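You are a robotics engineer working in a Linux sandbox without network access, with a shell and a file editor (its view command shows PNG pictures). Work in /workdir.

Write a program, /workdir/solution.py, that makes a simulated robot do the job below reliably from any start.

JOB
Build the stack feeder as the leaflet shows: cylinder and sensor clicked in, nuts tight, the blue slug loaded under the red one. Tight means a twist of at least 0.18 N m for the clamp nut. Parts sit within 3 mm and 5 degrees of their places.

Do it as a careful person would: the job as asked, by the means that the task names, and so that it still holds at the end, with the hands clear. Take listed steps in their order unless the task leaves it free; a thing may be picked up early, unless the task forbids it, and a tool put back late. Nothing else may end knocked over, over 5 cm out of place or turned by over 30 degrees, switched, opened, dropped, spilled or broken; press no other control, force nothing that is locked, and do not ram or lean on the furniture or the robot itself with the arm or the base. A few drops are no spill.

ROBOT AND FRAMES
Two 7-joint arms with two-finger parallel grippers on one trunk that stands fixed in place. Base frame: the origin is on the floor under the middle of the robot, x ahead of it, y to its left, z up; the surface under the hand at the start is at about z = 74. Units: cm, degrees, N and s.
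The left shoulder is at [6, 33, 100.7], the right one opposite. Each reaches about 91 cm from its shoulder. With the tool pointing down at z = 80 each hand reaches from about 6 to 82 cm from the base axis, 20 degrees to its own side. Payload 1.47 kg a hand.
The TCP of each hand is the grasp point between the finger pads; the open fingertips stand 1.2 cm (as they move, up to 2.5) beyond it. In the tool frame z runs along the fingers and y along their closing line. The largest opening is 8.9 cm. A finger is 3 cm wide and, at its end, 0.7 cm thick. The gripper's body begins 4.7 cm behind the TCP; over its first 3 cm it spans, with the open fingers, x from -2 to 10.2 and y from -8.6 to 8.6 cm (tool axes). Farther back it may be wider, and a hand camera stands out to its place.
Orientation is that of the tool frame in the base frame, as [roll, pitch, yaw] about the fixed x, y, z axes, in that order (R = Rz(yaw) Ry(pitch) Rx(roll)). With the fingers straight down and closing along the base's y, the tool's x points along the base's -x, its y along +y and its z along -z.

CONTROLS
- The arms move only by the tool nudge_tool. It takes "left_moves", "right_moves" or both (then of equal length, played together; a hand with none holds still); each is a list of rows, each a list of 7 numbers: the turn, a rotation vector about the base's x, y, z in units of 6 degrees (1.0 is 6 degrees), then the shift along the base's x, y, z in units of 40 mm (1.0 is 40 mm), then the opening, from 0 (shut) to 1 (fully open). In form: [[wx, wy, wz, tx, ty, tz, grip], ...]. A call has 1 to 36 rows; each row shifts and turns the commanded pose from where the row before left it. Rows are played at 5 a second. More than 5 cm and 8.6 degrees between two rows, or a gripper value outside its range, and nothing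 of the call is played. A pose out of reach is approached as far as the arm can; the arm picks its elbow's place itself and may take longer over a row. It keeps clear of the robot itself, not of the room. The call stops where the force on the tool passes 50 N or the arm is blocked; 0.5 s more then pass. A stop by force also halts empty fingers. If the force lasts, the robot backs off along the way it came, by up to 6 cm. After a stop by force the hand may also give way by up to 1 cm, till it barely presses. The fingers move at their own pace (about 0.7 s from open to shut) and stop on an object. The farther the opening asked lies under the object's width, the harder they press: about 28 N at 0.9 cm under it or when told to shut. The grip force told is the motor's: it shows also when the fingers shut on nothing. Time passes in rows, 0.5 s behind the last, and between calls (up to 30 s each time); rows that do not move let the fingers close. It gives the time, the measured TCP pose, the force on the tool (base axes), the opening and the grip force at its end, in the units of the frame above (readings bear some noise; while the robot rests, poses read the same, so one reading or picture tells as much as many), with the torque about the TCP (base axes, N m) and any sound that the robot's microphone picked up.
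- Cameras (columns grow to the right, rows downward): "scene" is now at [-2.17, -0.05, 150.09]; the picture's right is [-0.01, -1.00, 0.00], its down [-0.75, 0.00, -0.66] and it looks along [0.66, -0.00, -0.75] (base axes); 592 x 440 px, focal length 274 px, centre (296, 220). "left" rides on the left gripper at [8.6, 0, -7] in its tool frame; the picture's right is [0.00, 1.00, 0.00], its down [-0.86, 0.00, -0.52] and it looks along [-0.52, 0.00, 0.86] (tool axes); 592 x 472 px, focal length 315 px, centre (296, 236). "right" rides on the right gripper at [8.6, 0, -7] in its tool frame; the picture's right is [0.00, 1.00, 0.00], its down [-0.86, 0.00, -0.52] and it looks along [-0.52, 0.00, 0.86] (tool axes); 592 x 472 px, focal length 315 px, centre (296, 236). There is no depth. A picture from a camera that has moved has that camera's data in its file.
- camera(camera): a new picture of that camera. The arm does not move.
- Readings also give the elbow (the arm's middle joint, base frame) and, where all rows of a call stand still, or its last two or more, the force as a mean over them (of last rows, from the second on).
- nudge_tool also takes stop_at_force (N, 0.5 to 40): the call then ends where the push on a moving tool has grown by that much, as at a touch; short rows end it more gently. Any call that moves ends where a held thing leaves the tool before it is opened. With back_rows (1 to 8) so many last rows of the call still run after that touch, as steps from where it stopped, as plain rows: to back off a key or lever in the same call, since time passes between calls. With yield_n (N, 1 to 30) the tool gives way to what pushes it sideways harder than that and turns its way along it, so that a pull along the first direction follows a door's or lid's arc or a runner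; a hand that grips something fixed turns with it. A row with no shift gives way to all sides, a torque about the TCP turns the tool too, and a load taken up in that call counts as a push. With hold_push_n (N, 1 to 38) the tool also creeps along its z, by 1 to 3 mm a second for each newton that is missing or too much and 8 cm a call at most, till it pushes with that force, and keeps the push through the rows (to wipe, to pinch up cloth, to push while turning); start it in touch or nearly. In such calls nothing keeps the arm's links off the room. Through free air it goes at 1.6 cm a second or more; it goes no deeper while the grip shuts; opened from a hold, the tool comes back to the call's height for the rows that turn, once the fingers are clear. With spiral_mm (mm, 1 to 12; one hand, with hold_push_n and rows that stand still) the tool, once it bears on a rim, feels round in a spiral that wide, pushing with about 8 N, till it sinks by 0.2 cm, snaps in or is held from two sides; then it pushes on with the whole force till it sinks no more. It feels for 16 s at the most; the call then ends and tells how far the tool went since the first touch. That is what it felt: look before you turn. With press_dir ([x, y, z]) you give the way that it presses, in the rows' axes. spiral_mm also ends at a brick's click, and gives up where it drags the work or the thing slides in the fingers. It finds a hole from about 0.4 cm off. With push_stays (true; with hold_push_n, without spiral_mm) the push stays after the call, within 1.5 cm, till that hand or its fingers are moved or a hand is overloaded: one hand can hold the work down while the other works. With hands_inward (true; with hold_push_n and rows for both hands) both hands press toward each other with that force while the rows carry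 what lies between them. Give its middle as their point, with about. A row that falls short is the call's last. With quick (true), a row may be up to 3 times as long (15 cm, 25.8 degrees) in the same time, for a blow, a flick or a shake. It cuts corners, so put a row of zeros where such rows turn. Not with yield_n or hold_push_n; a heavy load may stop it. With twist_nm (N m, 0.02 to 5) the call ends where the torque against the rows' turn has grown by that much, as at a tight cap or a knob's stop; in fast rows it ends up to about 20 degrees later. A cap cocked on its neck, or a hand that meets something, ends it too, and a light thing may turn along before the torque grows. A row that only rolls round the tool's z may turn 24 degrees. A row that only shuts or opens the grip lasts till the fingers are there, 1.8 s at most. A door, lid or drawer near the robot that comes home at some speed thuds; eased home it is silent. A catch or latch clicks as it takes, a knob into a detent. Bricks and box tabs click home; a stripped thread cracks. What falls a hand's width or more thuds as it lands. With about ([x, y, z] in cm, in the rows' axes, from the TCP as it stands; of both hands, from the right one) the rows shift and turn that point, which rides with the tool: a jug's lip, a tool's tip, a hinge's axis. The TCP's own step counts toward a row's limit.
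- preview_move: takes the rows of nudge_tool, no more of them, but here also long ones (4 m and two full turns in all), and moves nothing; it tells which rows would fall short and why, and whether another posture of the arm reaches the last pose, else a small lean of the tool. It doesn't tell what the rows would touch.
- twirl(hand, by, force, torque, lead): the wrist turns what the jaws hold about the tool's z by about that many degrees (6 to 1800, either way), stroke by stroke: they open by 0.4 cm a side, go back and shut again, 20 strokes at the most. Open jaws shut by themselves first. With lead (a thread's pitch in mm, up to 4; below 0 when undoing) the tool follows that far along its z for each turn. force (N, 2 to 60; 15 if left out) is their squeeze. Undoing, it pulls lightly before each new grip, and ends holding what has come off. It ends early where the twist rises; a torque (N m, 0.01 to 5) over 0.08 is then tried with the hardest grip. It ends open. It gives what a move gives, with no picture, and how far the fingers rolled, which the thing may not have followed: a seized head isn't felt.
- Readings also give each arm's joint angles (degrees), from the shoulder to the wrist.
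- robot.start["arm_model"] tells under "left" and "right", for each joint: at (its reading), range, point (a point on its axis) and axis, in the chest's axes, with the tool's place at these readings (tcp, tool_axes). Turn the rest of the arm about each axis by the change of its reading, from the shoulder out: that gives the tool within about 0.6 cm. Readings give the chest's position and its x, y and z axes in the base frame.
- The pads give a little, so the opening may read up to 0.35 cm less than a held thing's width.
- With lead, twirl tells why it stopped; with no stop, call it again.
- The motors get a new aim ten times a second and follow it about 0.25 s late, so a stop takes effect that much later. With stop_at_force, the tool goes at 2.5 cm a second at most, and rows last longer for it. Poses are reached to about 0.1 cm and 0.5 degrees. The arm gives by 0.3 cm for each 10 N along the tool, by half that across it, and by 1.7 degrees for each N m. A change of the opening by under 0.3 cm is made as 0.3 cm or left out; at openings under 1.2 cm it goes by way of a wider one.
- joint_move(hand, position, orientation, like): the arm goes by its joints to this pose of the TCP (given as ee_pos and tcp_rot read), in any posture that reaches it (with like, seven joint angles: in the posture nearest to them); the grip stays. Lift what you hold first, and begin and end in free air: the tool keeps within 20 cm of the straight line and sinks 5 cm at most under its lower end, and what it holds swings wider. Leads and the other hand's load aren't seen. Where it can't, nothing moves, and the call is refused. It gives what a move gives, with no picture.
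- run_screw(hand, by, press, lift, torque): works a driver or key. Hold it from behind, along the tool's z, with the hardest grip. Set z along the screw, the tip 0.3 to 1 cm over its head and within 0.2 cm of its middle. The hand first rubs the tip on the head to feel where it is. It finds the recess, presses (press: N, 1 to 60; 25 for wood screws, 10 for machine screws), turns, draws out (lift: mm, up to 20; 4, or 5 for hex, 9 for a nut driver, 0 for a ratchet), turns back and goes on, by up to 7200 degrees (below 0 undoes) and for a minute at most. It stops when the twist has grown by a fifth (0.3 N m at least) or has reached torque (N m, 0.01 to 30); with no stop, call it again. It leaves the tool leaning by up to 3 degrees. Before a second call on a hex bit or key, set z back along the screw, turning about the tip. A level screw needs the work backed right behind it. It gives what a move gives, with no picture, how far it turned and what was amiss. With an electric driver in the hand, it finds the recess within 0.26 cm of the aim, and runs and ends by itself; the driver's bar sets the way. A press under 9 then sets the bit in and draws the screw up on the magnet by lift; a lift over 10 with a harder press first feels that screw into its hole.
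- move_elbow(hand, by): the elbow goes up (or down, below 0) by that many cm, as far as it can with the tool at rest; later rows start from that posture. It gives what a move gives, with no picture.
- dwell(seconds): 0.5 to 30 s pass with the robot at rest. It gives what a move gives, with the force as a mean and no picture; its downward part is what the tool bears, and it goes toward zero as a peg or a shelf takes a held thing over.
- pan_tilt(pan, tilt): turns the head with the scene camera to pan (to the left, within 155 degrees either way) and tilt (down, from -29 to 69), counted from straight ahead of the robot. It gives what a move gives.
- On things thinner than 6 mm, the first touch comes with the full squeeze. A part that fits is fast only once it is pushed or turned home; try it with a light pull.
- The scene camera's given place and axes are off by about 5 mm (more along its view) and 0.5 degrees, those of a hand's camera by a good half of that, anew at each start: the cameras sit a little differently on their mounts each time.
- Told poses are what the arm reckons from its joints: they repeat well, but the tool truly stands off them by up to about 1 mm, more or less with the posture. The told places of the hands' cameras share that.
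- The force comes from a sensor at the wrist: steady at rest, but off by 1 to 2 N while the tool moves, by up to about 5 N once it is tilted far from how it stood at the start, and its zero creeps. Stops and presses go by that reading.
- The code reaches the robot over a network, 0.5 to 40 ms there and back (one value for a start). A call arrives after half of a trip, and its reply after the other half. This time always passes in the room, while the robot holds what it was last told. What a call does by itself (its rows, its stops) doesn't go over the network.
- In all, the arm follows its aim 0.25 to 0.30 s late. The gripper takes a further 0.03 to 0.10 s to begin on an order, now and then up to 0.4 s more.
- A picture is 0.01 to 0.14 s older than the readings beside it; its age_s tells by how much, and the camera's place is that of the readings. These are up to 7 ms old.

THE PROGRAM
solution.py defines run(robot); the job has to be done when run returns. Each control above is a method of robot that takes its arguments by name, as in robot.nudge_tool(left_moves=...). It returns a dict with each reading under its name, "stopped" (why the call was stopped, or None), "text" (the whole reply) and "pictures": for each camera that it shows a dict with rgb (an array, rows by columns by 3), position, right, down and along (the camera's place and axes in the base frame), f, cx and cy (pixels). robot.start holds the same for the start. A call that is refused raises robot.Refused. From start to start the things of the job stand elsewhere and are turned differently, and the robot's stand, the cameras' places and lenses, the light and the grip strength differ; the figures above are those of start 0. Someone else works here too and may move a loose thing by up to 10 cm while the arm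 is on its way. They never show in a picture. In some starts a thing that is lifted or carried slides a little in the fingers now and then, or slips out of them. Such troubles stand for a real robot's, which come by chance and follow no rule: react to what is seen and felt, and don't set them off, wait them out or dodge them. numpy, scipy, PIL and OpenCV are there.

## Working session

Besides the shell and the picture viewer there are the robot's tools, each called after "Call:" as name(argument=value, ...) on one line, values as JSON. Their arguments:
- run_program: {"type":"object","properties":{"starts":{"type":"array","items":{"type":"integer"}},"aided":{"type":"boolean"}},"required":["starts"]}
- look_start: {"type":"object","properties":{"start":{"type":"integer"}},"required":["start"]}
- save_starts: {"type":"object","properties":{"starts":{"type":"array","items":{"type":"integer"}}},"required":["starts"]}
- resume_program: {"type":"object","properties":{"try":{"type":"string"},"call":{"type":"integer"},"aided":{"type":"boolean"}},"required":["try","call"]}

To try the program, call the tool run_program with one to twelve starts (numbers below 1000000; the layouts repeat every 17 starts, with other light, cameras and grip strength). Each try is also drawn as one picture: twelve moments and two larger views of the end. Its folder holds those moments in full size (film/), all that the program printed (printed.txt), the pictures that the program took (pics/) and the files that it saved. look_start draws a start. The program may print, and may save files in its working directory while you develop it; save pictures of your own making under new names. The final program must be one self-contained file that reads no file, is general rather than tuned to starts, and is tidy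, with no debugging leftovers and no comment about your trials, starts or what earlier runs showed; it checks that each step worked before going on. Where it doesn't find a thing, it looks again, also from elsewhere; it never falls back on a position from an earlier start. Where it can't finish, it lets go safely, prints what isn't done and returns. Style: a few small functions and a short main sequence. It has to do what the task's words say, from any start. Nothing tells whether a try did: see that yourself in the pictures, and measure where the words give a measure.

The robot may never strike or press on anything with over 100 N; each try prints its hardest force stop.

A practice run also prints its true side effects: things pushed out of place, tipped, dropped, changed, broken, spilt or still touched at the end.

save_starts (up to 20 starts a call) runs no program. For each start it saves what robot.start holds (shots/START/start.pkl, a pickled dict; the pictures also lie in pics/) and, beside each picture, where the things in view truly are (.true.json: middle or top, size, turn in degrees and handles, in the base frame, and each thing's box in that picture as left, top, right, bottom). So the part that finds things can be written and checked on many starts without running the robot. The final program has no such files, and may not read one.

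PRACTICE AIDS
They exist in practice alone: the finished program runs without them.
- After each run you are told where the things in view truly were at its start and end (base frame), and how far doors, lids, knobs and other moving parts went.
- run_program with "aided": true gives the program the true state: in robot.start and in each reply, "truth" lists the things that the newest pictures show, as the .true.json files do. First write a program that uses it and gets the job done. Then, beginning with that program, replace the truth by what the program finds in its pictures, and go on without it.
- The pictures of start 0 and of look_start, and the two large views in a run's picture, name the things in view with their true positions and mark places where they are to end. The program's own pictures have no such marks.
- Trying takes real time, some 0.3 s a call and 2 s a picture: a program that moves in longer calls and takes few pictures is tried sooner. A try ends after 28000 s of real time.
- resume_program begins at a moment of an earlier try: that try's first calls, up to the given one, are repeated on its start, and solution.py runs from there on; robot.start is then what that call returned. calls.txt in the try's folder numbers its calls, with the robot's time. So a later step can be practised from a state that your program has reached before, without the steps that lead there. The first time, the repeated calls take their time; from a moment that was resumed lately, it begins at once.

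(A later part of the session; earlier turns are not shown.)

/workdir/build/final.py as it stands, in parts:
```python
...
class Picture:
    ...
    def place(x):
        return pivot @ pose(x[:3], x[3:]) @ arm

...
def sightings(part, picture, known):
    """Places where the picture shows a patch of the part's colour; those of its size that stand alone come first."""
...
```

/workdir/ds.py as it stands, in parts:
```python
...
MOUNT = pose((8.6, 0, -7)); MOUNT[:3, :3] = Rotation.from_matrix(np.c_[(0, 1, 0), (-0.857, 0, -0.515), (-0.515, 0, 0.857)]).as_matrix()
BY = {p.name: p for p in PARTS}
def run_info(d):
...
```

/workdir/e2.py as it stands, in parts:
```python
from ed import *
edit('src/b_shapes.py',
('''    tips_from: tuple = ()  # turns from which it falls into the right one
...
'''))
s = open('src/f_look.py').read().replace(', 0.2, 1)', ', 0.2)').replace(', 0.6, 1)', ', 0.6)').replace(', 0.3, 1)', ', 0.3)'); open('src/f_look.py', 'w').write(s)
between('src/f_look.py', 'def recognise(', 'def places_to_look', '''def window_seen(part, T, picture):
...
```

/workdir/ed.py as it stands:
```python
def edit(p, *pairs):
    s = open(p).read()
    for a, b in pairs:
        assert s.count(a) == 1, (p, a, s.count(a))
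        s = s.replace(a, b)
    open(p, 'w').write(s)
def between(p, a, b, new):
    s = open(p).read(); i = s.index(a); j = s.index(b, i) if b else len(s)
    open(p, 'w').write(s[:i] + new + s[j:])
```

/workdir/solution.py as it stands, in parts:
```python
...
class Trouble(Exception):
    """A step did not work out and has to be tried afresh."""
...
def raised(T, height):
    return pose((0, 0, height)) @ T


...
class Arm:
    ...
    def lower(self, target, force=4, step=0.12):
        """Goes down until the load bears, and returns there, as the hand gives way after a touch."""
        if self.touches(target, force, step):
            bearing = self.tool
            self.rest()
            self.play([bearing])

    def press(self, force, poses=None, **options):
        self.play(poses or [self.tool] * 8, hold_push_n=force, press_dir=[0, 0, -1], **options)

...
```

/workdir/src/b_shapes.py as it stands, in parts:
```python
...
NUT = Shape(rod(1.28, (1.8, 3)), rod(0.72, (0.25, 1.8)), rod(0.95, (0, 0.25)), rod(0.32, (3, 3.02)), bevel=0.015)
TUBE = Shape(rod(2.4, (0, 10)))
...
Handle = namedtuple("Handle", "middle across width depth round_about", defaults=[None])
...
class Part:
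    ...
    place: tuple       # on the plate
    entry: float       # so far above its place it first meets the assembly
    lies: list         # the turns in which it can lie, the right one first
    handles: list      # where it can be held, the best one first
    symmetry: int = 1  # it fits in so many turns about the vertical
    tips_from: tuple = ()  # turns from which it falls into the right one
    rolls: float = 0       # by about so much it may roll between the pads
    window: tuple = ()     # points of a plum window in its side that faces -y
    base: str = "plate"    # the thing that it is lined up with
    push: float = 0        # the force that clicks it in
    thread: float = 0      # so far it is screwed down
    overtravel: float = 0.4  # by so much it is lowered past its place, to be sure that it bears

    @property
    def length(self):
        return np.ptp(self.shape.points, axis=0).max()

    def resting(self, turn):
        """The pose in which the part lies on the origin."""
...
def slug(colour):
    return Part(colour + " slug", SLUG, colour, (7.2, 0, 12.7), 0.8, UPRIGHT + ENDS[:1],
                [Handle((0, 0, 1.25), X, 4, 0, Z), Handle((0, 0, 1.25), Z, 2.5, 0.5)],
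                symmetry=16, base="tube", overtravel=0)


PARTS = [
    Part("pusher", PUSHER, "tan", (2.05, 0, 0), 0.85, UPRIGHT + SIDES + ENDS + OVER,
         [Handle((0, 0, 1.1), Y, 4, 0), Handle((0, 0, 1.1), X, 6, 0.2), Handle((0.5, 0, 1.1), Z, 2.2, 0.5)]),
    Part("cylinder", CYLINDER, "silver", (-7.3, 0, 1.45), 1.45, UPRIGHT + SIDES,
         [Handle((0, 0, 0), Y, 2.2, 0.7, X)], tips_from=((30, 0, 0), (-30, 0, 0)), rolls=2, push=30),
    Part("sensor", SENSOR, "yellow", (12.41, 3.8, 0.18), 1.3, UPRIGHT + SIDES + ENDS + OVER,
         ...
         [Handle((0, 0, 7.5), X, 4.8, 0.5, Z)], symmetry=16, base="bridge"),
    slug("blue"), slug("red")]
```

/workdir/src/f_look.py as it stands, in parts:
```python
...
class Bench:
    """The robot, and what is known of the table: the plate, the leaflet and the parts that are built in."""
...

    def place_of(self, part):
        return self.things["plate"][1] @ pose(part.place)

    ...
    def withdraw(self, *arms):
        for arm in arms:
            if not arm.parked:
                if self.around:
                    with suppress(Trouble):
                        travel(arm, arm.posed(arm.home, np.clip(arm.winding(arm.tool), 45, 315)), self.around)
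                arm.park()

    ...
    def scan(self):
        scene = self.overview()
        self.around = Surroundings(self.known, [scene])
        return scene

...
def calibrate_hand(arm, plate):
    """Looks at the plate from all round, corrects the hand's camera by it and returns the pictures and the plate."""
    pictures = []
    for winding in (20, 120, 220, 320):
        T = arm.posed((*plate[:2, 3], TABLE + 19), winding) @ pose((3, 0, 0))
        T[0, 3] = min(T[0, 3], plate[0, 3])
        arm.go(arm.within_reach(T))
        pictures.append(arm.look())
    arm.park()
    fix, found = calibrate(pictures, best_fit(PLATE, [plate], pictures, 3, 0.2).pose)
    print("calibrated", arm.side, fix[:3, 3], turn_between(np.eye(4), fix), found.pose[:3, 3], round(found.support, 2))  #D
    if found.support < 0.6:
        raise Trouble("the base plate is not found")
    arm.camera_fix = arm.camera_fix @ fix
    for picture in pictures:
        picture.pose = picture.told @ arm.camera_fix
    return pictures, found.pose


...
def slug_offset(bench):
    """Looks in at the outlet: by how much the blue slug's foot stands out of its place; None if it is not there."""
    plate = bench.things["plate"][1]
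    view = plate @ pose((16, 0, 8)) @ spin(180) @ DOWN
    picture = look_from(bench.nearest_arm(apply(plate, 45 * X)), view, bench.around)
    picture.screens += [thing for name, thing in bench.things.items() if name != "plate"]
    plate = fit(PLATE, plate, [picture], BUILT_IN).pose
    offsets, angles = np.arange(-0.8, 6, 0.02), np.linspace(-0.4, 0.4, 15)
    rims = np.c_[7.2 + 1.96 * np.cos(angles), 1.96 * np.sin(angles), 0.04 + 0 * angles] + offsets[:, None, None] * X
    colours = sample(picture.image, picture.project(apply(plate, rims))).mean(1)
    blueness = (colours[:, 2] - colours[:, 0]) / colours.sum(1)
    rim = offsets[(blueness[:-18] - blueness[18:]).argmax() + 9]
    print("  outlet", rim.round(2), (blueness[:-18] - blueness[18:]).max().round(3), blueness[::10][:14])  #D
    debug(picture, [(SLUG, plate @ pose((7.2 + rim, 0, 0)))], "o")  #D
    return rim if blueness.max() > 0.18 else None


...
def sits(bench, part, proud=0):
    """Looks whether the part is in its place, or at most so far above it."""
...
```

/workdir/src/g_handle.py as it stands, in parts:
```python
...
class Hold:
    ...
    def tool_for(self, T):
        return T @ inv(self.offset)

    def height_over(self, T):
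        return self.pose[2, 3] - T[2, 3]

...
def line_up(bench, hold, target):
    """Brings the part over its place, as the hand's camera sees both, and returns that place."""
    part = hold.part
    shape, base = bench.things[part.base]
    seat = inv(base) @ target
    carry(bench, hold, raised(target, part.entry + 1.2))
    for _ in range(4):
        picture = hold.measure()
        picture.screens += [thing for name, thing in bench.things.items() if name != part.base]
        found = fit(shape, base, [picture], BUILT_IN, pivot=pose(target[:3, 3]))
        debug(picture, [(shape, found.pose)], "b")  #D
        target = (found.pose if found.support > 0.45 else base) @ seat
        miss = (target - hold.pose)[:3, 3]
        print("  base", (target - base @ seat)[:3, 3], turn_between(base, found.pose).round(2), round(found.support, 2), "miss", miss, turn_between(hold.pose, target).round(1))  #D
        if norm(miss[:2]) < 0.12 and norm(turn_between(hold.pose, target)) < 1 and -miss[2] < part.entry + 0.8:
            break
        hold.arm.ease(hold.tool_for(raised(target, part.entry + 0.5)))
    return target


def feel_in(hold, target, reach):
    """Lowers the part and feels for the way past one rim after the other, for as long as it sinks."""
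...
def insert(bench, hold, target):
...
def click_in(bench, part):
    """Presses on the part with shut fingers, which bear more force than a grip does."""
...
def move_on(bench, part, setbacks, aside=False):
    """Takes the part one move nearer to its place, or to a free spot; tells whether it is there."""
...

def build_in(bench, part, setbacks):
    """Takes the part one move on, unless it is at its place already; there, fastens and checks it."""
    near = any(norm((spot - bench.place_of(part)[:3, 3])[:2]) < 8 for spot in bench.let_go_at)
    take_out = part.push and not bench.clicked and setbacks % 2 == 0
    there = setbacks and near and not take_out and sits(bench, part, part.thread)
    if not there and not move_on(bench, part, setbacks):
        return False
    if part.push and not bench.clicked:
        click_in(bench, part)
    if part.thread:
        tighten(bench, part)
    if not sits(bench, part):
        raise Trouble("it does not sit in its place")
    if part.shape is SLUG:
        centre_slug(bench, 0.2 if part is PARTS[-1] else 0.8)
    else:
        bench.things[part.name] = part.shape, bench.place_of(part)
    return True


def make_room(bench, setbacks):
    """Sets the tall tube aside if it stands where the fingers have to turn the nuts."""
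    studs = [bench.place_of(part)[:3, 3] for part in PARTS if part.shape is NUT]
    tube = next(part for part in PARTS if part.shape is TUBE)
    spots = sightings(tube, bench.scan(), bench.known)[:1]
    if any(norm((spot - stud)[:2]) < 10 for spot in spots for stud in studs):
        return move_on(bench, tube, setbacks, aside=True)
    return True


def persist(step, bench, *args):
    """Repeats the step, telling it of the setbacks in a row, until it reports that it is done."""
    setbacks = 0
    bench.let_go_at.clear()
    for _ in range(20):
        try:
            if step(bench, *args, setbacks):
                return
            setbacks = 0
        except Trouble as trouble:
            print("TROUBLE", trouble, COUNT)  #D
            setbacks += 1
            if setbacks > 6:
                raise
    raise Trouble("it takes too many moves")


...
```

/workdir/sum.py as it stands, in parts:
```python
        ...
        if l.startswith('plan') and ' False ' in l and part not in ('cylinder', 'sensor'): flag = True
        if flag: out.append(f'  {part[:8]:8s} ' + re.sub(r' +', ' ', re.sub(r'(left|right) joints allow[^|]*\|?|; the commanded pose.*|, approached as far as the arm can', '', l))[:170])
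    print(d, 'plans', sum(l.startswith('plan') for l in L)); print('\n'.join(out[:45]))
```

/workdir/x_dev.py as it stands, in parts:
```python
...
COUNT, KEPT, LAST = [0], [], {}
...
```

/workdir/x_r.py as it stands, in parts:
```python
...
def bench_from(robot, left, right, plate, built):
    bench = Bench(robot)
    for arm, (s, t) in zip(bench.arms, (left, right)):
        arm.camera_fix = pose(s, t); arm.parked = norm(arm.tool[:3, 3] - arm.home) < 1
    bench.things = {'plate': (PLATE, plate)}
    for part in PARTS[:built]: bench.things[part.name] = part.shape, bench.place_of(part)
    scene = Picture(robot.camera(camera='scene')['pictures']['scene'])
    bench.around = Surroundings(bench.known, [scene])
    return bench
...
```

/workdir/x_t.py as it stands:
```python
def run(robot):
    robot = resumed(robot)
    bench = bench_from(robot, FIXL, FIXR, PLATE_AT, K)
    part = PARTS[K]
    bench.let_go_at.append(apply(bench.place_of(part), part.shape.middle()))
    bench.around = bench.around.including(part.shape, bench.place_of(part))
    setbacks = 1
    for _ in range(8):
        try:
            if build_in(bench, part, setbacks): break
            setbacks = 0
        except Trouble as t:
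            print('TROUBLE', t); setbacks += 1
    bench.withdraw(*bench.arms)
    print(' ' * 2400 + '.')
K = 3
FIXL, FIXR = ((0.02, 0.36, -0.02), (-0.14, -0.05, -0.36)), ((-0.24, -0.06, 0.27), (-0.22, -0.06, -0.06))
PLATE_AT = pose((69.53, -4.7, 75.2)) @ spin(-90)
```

```bash
cd /workdir && grep "PROBE\|in hand\|lowered\|felt\|Error\|hold_push" runs/044_start119/printed.txt | sed 's/.*hold_push_n.*first touch:\( \[[^]]*\]\)/     went\1/; s/left joints allow[^|]*//; s/the commanded pose.*//' | cut -c1-170 | tail -n +5
```

```text
PROBE -0.2 -0.12
  lowered [0.06 0.03 1.28]
     went [0.01, -0.32, -0.79] | stopped in row 8 (left hand): it sank and bears again, or is held from two sides; 
  felt [ 0.14 -0.26  0.37]
     went [-0.13, 0.04, 0.01] | stopped in row 8 (left hand): it sank and bears again, or is held from two sides; 
  felt [ 0.09 -0.27  0.4 ]
  in hand [ 0.03  0.02 -0.09] [-0.4 -1.4  0. ] 0.63 truth [-0.04  0.06  0.02] tilt 3/2
PROBE -0.2 -0.04
  lowered [0.05 0.01 1.15]
     went [-0.08, 0.09, -0.12]
  felt [0.08 0.05 0.9 ]
     went [-0.04, -0.04, -0.01]
  felt [0.05 0.01 0.89]
  in hand [ 0.01 -0.01 -0.02] [-1.3 -1.4  0.1] 0.52 truth [-0.08  0.06  0.07] tilt 4/3
PROBE -0.2 0.12
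  lowered [0.05 0.06 1.21]
     went [-0.21, -0.02, -0.65] | stopped in row 8 (left hand): it sank and bears again, or is held from two sides; 
  felt [-0.1  -0.07  0.55]
     went [-0.01, 0.06, -0.01]
  felt [-0.09 -0.02  0.54]
  in hand [ 0.01  0.02 -0.  ] [-0.7 -1.1  0. ] 0.52 truth [-0.08  0.04  0.02] tilt 6/5
PROBE -0.12 -0.12
  lowered [ 0.07 -0.05  1.13]
     went [0.04, 0.01, -0.61] | stopped in row 8 (left hand): it sank and bears again, or is held from two sides; 
  felt [ 0.2  -0.11  0.49]
     went [-0.06, 0.16, -0.05]
  felt [0.18 0.07 0.46]
  in hand [ 0.07 -0.03  0.02] [-0. -1. -0.] 0.46 truth [-0.07 -0.08  0.28] tilt 7/3
PROBE -0.12 -0.04
  lowered [-0.07 -0.01  1.19]
     went [0.12, 0.01, -0.51]
  felt [ 0.11 -0.04  0.69]
     went [-0.01, -0.02, -0.16]
  felt [ 0.14 -0.06  0.49]
  in hand [-0.02  0.04  0.01] [-2.4  0.  -0. ] 0.31 SLID [-0.14  0.03 -0.15] [ -2.4 -11.9  -0.1] 0.7 truth [-0.04  0.01  0.05] tilt 12/11
PROBE -0.12 0.12
  lowered [-0.04 -0.12  1.26]
     went [-0.13, 0.0, -0.59] | stopped in row 8 (left hand): it sank and bears again, or is held from two sides; 
  felt [-0.08 -0.1   0.58]
     went [-0.01, 0.0, -0.32]
  felt [-0.07 -0.08  0.29]
     went [-0.01, 0.0, 0.0]
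  felt [-0.07 -0.08  0.29]
  in hand [-0.04 -0.01 -0.03] [-4.   0.3  0. ] 0.45 truth [-0.03  0.02  0.01] tilt 10/4
PROBE 0 -0.12
  lowered [ 0.07 -0.01  1.02]
     went [-0.11, 0.19, -0.62] | stopped in row 8 (left hand): it sank and bears again, or is held from two sides; 
  felt [0.05 0.09 0.35]
     went [-0.01, 0.01, -0.06]
  felt [0.1  0.07 0.23]
  in hand [-0.01  0.02 -0.04] [ 1.3 -0.1 -0. ] 0.54 truth [-0.11  0.05  0.22] tilt 6/3
PROBE 0 -0.04
  lowered [-0.    0.04  0.95]
     went [-0.04, -0.04, -0.25] | stopped in row 8 (left hand): it sank and bears again, or is held from two sides; 
  felt [0.02 0.   0.69]
     went [-0.11, 0.07, -0.37]
  felt [-0.03  0.05  0.3 ]
     went [0.14, 0.01, 0.01]
  felt [0.07 0.03 0.31]
  in hand [ 0.04 -0.03 -0.06] [ 1.3 -0.4 -0.1] 0.53 truth [-0.04  0.1   0.22] tilt 2/2
PROBE 0 0.12
  lowered [0.01 0.01 0.85]
     went [-0.2, 0.07, -0.45]
  felt [-0.14  0.04  0.35]
     went [0.03, -0.04, -0.01]
  felt [-0.12 -0.02  0.34]
  in hand [ 0.09 -0.03 -0.06] [ 0.5 -0.3 -0.1] 0.63 truth [0.01 0.12 0.07] tilt 4/3
PROBE 0.12 -0.12
  lowered [0.02 0.06 0.96]
     went [0.08, 0.17, -0.44]
  felt [0.12 0.23 0.5 ]
     went [0.0, 0.0, -0.01]
  felt [0.12 0.22 0.5 ]
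  in hand [ 0.03  0.02 -0.  ] [-0.8 -0.5 -0. ] 0.58 truth [-0.09  0.05  0.07] tilt 5/1
PROBE 0.12 -0.04
  lowered [0.01 0.08 0.81]
     went [-0.1, 0.09, -0.32]
  felt [-0.01  0.16  0.51]
     went [0.13, -0.05, 0.02]
  felt [0.05 0.1  0.51]
  in hand [ 0.02 -0.01 -0.02] [-0.1 -0.3 -0.1] 0.61 truth [-0.06  0.07  0.07] tilt 2/2
PROBE 0.12 0.12
  lowered [ 0.03 -0.01  1.  ]
     went [-0.2, 0.08, -0.43]
  felt [-0.15  0.04  0.54]
     went [0.01, 0.01, 0.0]
  felt [-0.13  0.04  0.54]
  in hand [ 0.01 -0.01 -0.01] [ 1.6  0.1 -0.1] 0.58 truth [-0.12  0.03 -0.01] tilt 3/2
PROBE 0.2 -0.12
  lowered [ 0.05 -0.    0.66]
     went [-0.02, 0.08, -0.12]
  felt [0.08 0.09 0.48]
  in hand [ 0.04 -0.01 -0.02] [-1.8 -0.8 -0.1] 0.55 truth [-0.08  0.08  0.  ] tilt 5/3
PROBE 0.2 -0.04
  lowered [-0.03 -0.07  1.17]
     went [0.03, -0.02, -0.55] | stopped in row 8 (left hand): it sank and bears again, or is held from two sides; 
  felt [ 0.02 -0.14  0.59]
     went [0.0, 0.0, 0.0]
  felt [ 0.03 -0.14  0.57]
  in hand [-0.02  0.03 -0.01] [ 1.6  0.3 -0. ] 0.68 truth [-0.06  0.04  0.07] tilt 1/1
PROBE 0.2 0.12
  lowered [ 0.13 -0.06  1.  ]
     went [-0.33, -0.04, -0.42]
  felt [-0.16 -0.1   0.56]
     went [-0.01, 0.0, 0.0]
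  felt [-0.17 -0.1   0.56]
  in hand [-0.02 -0.03  0.02] [-0.6 -0.1 -0.1] 0.63 truth [-0.05  0.07  0.03] tilt 3/1
  in hand [-0.   -0.01  0.  ] [-0.  -0.1 -0.1] 0.66 truth [-0.04  0.07  0.03] tilt 3/1
```

```bash
cd /workdir && cat > e3.py <<'EOF'
from ed import *
between('src/g_handle.py', 'def feel_in(', 'def click_in(', '''def insert(bench, hold, target):
    """Lowers the part into its place, feeling for the way in where it bears on a rim."""
    part, arm = hold.part, hold.arm
    bench.sounds.clear()
    for reach in (2, 3, 4):
        target = line_up(bench, hold, target)
        arm.lower(hold.tool_for(raised(target, -part.overtravel)))
        print("  lowered", (hold.pose - target)[:3, 3])  #D
        if hold.firm and (part.push or hold.height_over(target) > part.thread + 0.22):
            arm.press(part.push or 8, spiral_mm=reach)
            print("  pressed", (hold.pose - target)[:3, 3])  #D
        if not hold.firm:
            raise Trouble("it has slipped out of the fingers")
        if bench.clicked or hold.height_over(target) < (0.25 if part.push else part.thread + 0.4):
            return
    raise Trouble("it does not go in")


''')
EOF
python e3.py; cat src/*.py | grep -v '#D$' | diff - build/final_v1.py && echo same; cp build/final_v1.py solution.py; cat > t_base.py <<'EOF'
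import glob, re, collections, numpy as np
S = collections.defaultdict(list); U = collections.defaultdict(list)
for f in sorted(glob.glob('runs/03[3-8]*/printed.txt') + glob.glob('runs/04[02]*/printed.txt')):
    cur = None
    for l in open(f):
        if l.startswith('====='): cur = l[6:].split(' [')[0]
        if m := re.match(r'  base \[.*?\] \[.*?\] ([\d.]+)', l): S[cur].append(float(m[1]))
        if m := re.match(r'  sits \[(.*?)\] \[.*?\] ([\d.]+) \[(.*?)\]', l):
            if float(m[2]) > 0.45: U[cur].append((float(m[2]), max(map(float, m[3].split())), np.hypot(*map(float, m[1].split()[:2]))))
for k, v in S.items(): print(k, len(v), np.sort(v)[:6], np.median(v), '| sits', np.array(U[k]).min(0)[:2] if U[k] else '', np.sort(np.array(U[k])[:, 2])[-3:].round(2) if U[k] else '')
EOF
python t_base.py
```

```text
same
pusher 68 [0.71 0.72 0.72 0.72 0.72 0.72] 0.76 | sits [0.5 0. ] [0.12 0.14 0.21]
cylinder 81 [0.75 0.76 0.76 0.77 0.78 0.79] 0.81 | sits [0.69 0.68] [0.05 0.07 0.07]
sensor 69 [0.76 0.81 0.82 0.82 0.82 0.82] 0.86 | sits [0.61 0.62] [0.13 0.13 0.18]
bridge 64 [0.74 0.75 0.75 0.77 0.78 0.78] 0.88 | sits [0.71 0.57] [0.08 0.08 0.09]
near nut 64 [0.72 0.73 0.75 0.75 0.76 0.76] 0.79 | sits [0.64 0.97] [0.08 0.08 0.08]
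far nut 64 [0.79 0.8  0.81 0.82 0.82 0.82] 0.85 | sits [0.7  0.97] [0.06 0.08 0.09]
tube 66 [0.7  0.7  0.71 0.72 0.73 0.74] 0.79 | sits [0.71 0.39] [0.13 0.13 0.14]
blue slug 65 [0.67 0.68 0.69 0.71 0.74 0.76] 0.86 | sits  
red slug 64 [0.66 0.67 0.69 0.71 0.71 0.73] 0.85 | sits  
None 4 [0.74 0.77 0.79 0.81] 0.78 | sits [0.62 0.71] [0.03 0.06 0.12]
```

```bash
cd /workdir && cat > e3.py <<'EOF'
from ed import *
edit('src/g_handle.py',
('''        target = (found.pose if found.support > 0.45 else base) @ seat
''', '''        if found.support < 0.45:
            raise Trouble(f"the {part.base} is not where it was")
        target = found.pose @ seat
'''),
('''def build_in(bench, part, setbacks):
    """Takes the part one move on, unless it is at its place already; there, fastens and checks it."""
''', '''def restore(bench, part):
    """Builds a loose part in again if it has been knocked out of its place."""
    if not sits(bench, part):
        bench.things.pop(part.name, None)
        persist(part.name, build_in, bench, part)
    bench.things[part.name] = part.shape, bench.place_of(part)


def build_in(bench, part, setbacks):
    """Takes the part one move on, unless it is at its place already; there, fastens and checks it."""
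    if part.needs and setbacks > 1:
        restore(bench, PARTS[part.needs])
'''),
('''    studs = [bench.place_of(part)[:3, 3] for part in PARTS if part.shape is NUT]
    tube = next(part for part in PARTS if part.shape is TUBE)
    spots = sightings(tube, bench.scan(), bench.known)[:1]
    if any(norm((spot - stud)[:2]) < 10 for spot in spots for stud in studs):
        return move_on(bench, tube, setbacks, aside=True)
''', '''    studs = [bench.place_of(part)[:3, 3] for part in PARTS.values() if part.thread]
    spots = sightings(PARTS["tube"], bench.scan(), bench.known)[:1]
    if any(norm((spot - stud)[:2]) < 10 for spot in spots for stud in studs):
        return move_on(bench, PARTS["tube"], setbacks, aside=True)
'''),
('0.2 if part is PARTS[-1] else 0.8', '0.2 if part.colour == "red" else 0.8'))
between('src/g_handle.py', 'def persist(', None, '''def persist(subject, step, bench, *args):
    """Repeats the step, telling it of the setbacks in a row, until it reports that it is done."""
    setbacks = 0
    bench.let_go_at.clear()
    for _ in range(20):
        try:
            if step(bench, *args, setbacks):
                return
            setbacks = 0
        except Trouble as trouble:
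            print("TROUBLE", trouble, COUNT)  #D
            print(f"Setback with the {subject}: {trouble}.")
            setbacks += 1
            if setbacks > 6:
                raise
    raise Trouble("it takes too many moves")


def run(robot):
    bench, remaining = Bench(robot), list(PARTS)
    try:
        persist("base plate", survey, bench)
        with suppress(Trouble):
            persist("tube", make_room, bench)
        for name, part in PARTS.items():
            print("=====", name, COUNT)  #D
            persist(name, build_in, bench, part)
            remaining.remove(name)
        print("The stack feeder is built.")
    except Trouble as trouble:
        print(f"Giving up: {trouble}. Not done: {', '.join(remaining)}.")
    with suppress(Trouble):
        bench.withdraw(*bench.arms)
''')
edit('src/b_shapes.py',
('''    base: str = "plate"    # the thing that it is lined up with
''', '''    base: str = "plate"    # the thing that it is lined up with
    needs: str = ""        # the loose part that has to be in place for it
'''),
('symmetry=16, base="tube", overtravel=0)', 'symmetry=16, base="tube", needs="tube", overtravel=0)'),
('''[Handle((0, 0, 0), Y, 2.2, 0.7, X)], tips_from=((30, 0, 0), (-30, 0, 0)), rolls=2, push=30),''',
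 '''[Handle((0, 0, 0), Y, 2.2, 0.7, X)], tips_from=((30, 0, 0), (-30, 0, 0)), rolls=2, needs="pusher", push=30),'''),
('PARTS = [\n', 'PARTS = {part.name: part for part in (  # in the order of the leaflet\n'),
('slug("blue"), slug("red")]', 'slug("blue"), slug("red"))}'))
edit('src/f_look.py',
('''    for picture in pictures:
        picture.screens += [thing for name, thing in bench.things.items() if name != "plate"]
''', '''    for picture in pictures:
        picture.screens += bench.all_but("plate", part.name)
'''),
('''    picture.screens += [thing for name, thing in bench.things.items() if name != "plate"]
''', '''    picture.screens += bench.all_but("plate")
'''),
('''    def place_of(self, part):''', '''    def all_but(self, *names):
        return [thing for name, thing in self.things.items() if name not in names]

    def place_of(self, part):'''))
edit('src/g_handle.py', ('picture.screens += [thing for name, thing in bench.things.items() if name != part.base]', 'picture.screens += bench.all_but(part.base)'))
edit('ds.py', ("BY = {p.name: p for p in PARTS}", "BY = PARTS"))
edit('x_r.py', ("for part in PARTS[:built]:", "for part in list(PARTS.values())[:built]:"))
edit('x_t.py', ("PARTS[K]", "list(PARTS.values())[K]"))
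EOF
python e3.py; grep -n "PARTS" src/*.py; cat > solution.py <<'EOF'
def run(robot):
    print(robot.start["text"][-300:])
EOF
```

```text
src/b_shapes.py:216:PARTS = {part.name: part for part in (  # in the order of the leaflet
src/g_handle.py:243:        restore(bench, PARTS[part.needs])
src/g_handle.py:264:    studs = [bench.place_of(part)[:3, 3] for part in PARTS.values() if part.thread]
src/g_handle.py:265:    spots = sightings(PARTS["tube"], bench.scan(), bench.known)[:1]
src/g_handle.py:267:        return move_on(bench, PARTS["tube"], setbacks, aside=True)
src/g_handle.py:290:    bench, remaining = Bench(robot), list(PARTS)
src/g_handle.py:295:        for name, part in PARTS.items():
```

Call:
resume_program(try="041_start119", call=189)

```text
start 119: the program ran to its end; ended at 383 s after 0 calls; force stops 0; side effects: mg cylinder is still touched; picture: runs/045_start119/film.png
truly, at the start (base frame, cm): feed pusher middle [47.7, 14.4, 75.1], turned 74.0 degrees; tube bridge middle [71.5, -18.1, 76.3], turned 166.0 degrees; stack tube middle [73.9, -1.7, 79.0], turned 131.0 degrees; test slug middle [46.8, 0.7, 75.2], turned -3.0 degrees; test slug middle [54.9, -29.9, 75.2], turned 12.0 degrees; feed cylinder middle [63.0, 33.1, 75.3], turned 179.0 degrees; light sensor middle [53.0, -10.1, 74.8], turned 16.0 degrees; clamp nut middle [52.7, -22.0, 75.5], turned 2.0 degrees; clamp nut middle [53.5, 5.6, 75.5], turned 64.0 degrees
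truly, at the end (base frame, cm): feed pusher middle [64.6, 3.2, 76.3], turned -90.0 degrees; tube bridge middle [71.5, -18.1, 76.3], turned 166.0 degrees; stack tube middle [46.0, -27.1, 79.0], turned 113.0 degrees; test slug middle [46.8, 0.7, 75.2], turned -3.0 degrees; test slug middle [54.9, -29.9, 75.2], turned 12.0 degrees; feed cylinder middle [64.7, 10.9, 77.8], turned -90.0 degrees; light sensor middle [53.0, -10.1, 74.8], turned 16.0 degrees; clamp nut middle [52.7, -22.0, 75.5], turned 2.0 degrees; clamp nut middle [53.5, 5.6, 75.5], turned 64.0 degrees; leaflet middle [91.8, -4.6, 87.3], turned -99.0 degrees; camera tray middle [61.5, -49.5, 75.7], turned -90.0 degrees
t_elbow: [-4.5, -27.49, 127.99]
left joints allow a turn about the tool's z of: [310.0, -90.0]
the left tool went since the first touch: [0.19, 0.01, -0.6]
chest position: [-0.02, -0.01, 100.7]
chest axes: [[1.0, 0.0, 0.0001], [0.0, 1.0, 0.0001], [-0.0001, -0.0001, 1.0]]
head pan, tilt: [-0.1, 50.1]
```

Call:
resume_program(try="041_start119", call=292)

```text
start 119: the program ran to its end; ended at 654 s after 0 calls; force stops 0; side effects: none; picture: runs/046_start119/film.png
truly, at the start (base frame, cm): feed pusher middle [47.7, 14.4, 75.1], turned 74.0 degrees; tube bridge middle [71.5, -18.1, 76.3], turned 166.0 degrees; stack tube middle [73.9, -1.7, 79.0], turned 131.0 degrees; test slug middle [46.8, 0.7, 75.2], turned -3.0 degrees; test slug middle [54.9, -29.9, 75.2], turned 12.0 degrees; feed cylinder middle [63.0, 33.1, 75.3], turned 179.0 degrees; light sensor middle [53.0, -10.1, 74.8], turned 16.0 degrees; clamp nut middle [52.7, -22.0, 75.5], turned 2.0 degrees; clamp nut middle [53.5, 5.6, 75.5], turned 64.0 degrees
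truly, at the end (base frame, cm): feed pusher middle [64.5, 3.1, 76.3], turned -91.0 degrees; tube bridge middle [71.5, -18.1, 76.3], turned 166.0 degrees; stack tube middle [46.0, -27.1, 79.0], turned 113.0 degrees; test slug middle [46.8, 0.7, 75.2], turned -3.0 degrees; test slug middle [54.9, -29.9, 75.2], turned 12.0 degrees; feed cylinder middle [62.0, 11.0, 76.7], turned -29.0 degrees; light sensor middle [53.0, -10.1, 74.8], turned 16.0 degrees; clamp nut middle [52.7, -22.0, 75.5], turned 2.0 degrees; clamp nut middle [53.5, 5.6, 75.5], turned 64.0 degrees; leaflet middle [91.8, -4.6, 87.3], turned -99.0 degrees; camera tray middle [61.5, -49.5, 75.7], turned -90.0 degrees
.0
right_joint angles: [-27.9, -33.7, -1.0, 137.0, -0.4, 76.6, -89.4]
right_elbow: [-4.51, -27.49, 128.0]
left joints allow a turn about the tool's z of: [200.0, -200.0]
chest position: [-0.01, -0.01, 100.7]
chest axes: [[1.0, 0.0, 0.0], [0.0, 1.0, 0.0], [0.0, 0.0, 1.0]]
head pan, tilt: [-0.1, 50.1]
```

```bash
cd /workdir && cat > x_v.py <<'EOF'
def main(robot):
    bench = Bench(robot)
    persist("base plate", survey, bench)
    persist("tube", make_room, bench)
    for name, part in PARTS.items():
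        print("=====", name, COUNT)
        if name == 'pusher': part.place = (2.85, 0, 0)
        persist(name, build_in, bench, part)
        if name == 'pusher':
            part.place = (2.05, 0, 0); bench.things[name] = part.shape, bench.place_of(part)
        if name == 'tube':
            kept = bench.things.pop(name)
            move_on(bench, part, 1, aside=True)
            bench.things[name] = kept
    print("The stack feeder is built.")
    bench.withdraw(*bench.arms)
EOF
cat src/*.py x_dev.py x_v.py > solution.py
```

```text
(no output)
```

Call:
run_program(starts=[100,105,110], aided=true)

```text
start 100: the program ran to its end; ended at 864 s after 426 calls; force stops 0; side effects: none; picture: runs/047_start100/film.png
truly, at the start (base frame, cm): feed pusher middle [45.8, 25.3, 75.1], turned 152.0 degrees; tube bridge middle [59.2, -18.4, 76.3], turned 106.0 degrees; stack tube middle [75.0, -25.4, 79.0], turned -127.0 degrees; test slug middle [48.2, 2.9, 75.2], turned -170.0 degrees; test slug middle [69.2, -11.2, 75.2], turned -95.0 degrees; feed cylinder middle [55.4, 35.8, 75.3], turned -44.0 degrees; light sensor middle [39.6, 20.2, 74.8], turned -177.0 degrees; clamp nut middle [49.1, -16.5, 75.5], turned 108.0 degrees; clamp nut middle [40.6, -1.3, 75.5], turned -57.0 degrees; camera tray middle [56.5, -49.5, 75.7], turned -90.0 degrees
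truly, at the end (base frame, cm): feed pusher middle [59.5, 2.2, 76.3], turned -90.0 degrees; tube bridge middle [59.2, -18.4, 76.3], turned 106.0 degrees; stack tube middle [75.0, -25.4, 79.0], turned -127.0 degrees; test slug middle [48.2, 2.9, 75.2], turned -170.0 degrees; test slug middle [69.2, -11.2, 75.2], turned -95.0 degrees; feed cylinder middle [59.5, 10.4, 77.8], turned -90.0 degrees; light sensor middle [39.6, 20.2, 74.8], turned -177.0 degrees; clamp nut middle [49.1, -16.5, 75.5], turned 108.0 degrees; clamp nut middle [40.6, -1.3, 75.5], turned -57.0 degrees; leaflet middle [87.6, 11.3, 87.3], turned -78.0 degrees; camera tray middle [56.5, -49.5, 75.7], turned -90.0 degrees
, in click_in
    raise Trouble("it does not click in")
<run_path>.Trouble: it does not click in

                                                                                                                                                                                                                                                                                                                                                                                                                                                                                                                                                                                                                                                                                                                                                                                                                                                                                                                                                                                                                                                                                                                                                                                                                                                                                                                                                                                                                                                                                                                                                                                                                                                                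                                                                                                                                                                                                                                                                                                                                                                                                                                                                                                                                                                                                                                                                                                                                                                                                                                .

start 105: the program ran to its end; ended at 3039 s after 1303 calls; force stops 0; side effects: none; picture: runs/047_start105/film.png
truly, at the start (base frame, cm): feed pusher middle [65.6, 21.4, 75.1], turned 85.0 degrees; tube bridge middle [73.4, -23.7, 76.3], turned 139.0 degrees; stack tube middle [61.8, -36.9, 79.0], turned -42.0 degrees; test slug middle [52.9, -23.5, 75.2], turned 108.0 degrees; test slug middle [52.0, -14.8, 75.2], turned -24.0 degrees; feed cylinder middle [50.8, 22.6, 75.3], turned -178.0 degrees; light sensor middle [54.2, 2.4, 74.8], turned -11.0 degrees; clamp nut middle [50.0, 14.0, 75.5], turned -101.0 degrees; clamp nut middle [51.7, -33.8, 75.5], turned 68.0 degrees; leaflet middle [82.4, 7.9, 87.3], turned -92.0 degrees
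truly, at the end (base frame, cm): feed pusher middle [64.5, -8.3, 76.3], turned -90.0 degrees; tube bridge middle [64.6, -12.0, 77.5], turned 90.0 degrees; stack tube middle [64.6, -12.1, 83.7], turned -22.0 degrees; test slug middle [64.6, -12.0, 78.5], turned 51.0 degrees; test slug middle [52.0, -14.8, 75.2], turned -24.0 degrees; feed cylinder middle [64.5, 0.9, 77.2], turned -90.0 degrees; light sensor middle [68.3, -17.2, 77.4], turned -89.0 degrees; clamp nut middle [60.3, -12.0, 80.2], turned -156.0 degrees; clamp nut middle [68.7, -12.0, 80.2], turned 104.0 degrees; leaflet middle [82.4, 7.9, 87.3], turned -92.0 degrees
 find
    raise Trouble("it is nowhere to be seen")
<run_path>.Trouble: it is nowhere to be seen

                                                                                                                                                                                                                                                                                                                                                                                                                                                                                                                                                                                                                                                                                                                                                                                                                                                                                                                                                                                                                                                                                                                                                                                                                                                                                                                                                                                                                                                                                                                                                                                                                                                                                                                               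                                                                                                                                                                                                                                                                                                                                                                                                                                                                                                                                                                                                                                                                                                                                                                 .

start 110: the program ran to its end; ended at 2946 s after 1251 calls; force stops 0; side effects: none; picture: runs/047_start110/film.png
truly, at the start (base frame, cm): feed pusher middle [48.7, 12.1, 75.1], turned -153.0 degrees; tube bridge middle [60.5, -24.9, 76.3], turned 102.0 degrees; stack tube middle [49.2, -18.5, 79.0], turned 94.0 degrees; test slug middle [47.8, -26.5, 75.2], turned -56.0 degrees; test slug middle [48.4, -6.4, 75.2], turned 159.0 degrees; feed cylinder middle [72.7, 21.0, 75.3], turned 50.0 degrees; light sensor middle [48.8, 5.3, 74.8], turned 39.0 degrees; clamp nut middle [54.4, 1.5, 75.5], turned -30.0 degrees; clamp nut middle [71.1, -19.0, 75.5], turned -24.0 degrees
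truly, at the end (base frame, cm): feed pusher middle [64.5, -3.3, 76.3], turned -90.0 degrees; tube bridge middle [64.5, -7.0, 77.5], turned 90.0 degrees; stack tube middle [64.5, -7.1, 83.7], turned 61.0 degrees; test slug middle [64.5, -7.0, 78.5], turned -117.0 degrees; test slug middle [48.4, -6.4, 75.2], turned 159.0 degrees; feed cylinder middle [64.5, 5.9, 77.2], turned -90.0 degrees; light sensor middle [68.3, -12.2, 77.4], turned -90.0 degrees; clamp nut middle [68.7, -7.0, 80.2], turned -57.0 degrees; clamp nut middle [60.3, -7.0, 80.2], turned -20.0 degrees; leaflet middle [92.9, 12.3, 87.3], turned -100.0 degrees
 find
    raise Trouble("it is nowhere to be seen")
<run_path>.Trouble: it is nowhere to be seen

                                                                                                                                                                                                                                                                                                                                                                                                                                                                                                                                                                                                                                                                                                                                                                                                                                                                                                                                                                                                                                                                                                                                                                                                                                                                                                                                                                                                                                                                                                                                                                                                                                                                                                                                   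                                                                                                                                                                                                                                                                                                                                                                                                                                                                                                                                                                                                                                                                                                                                                             .
```

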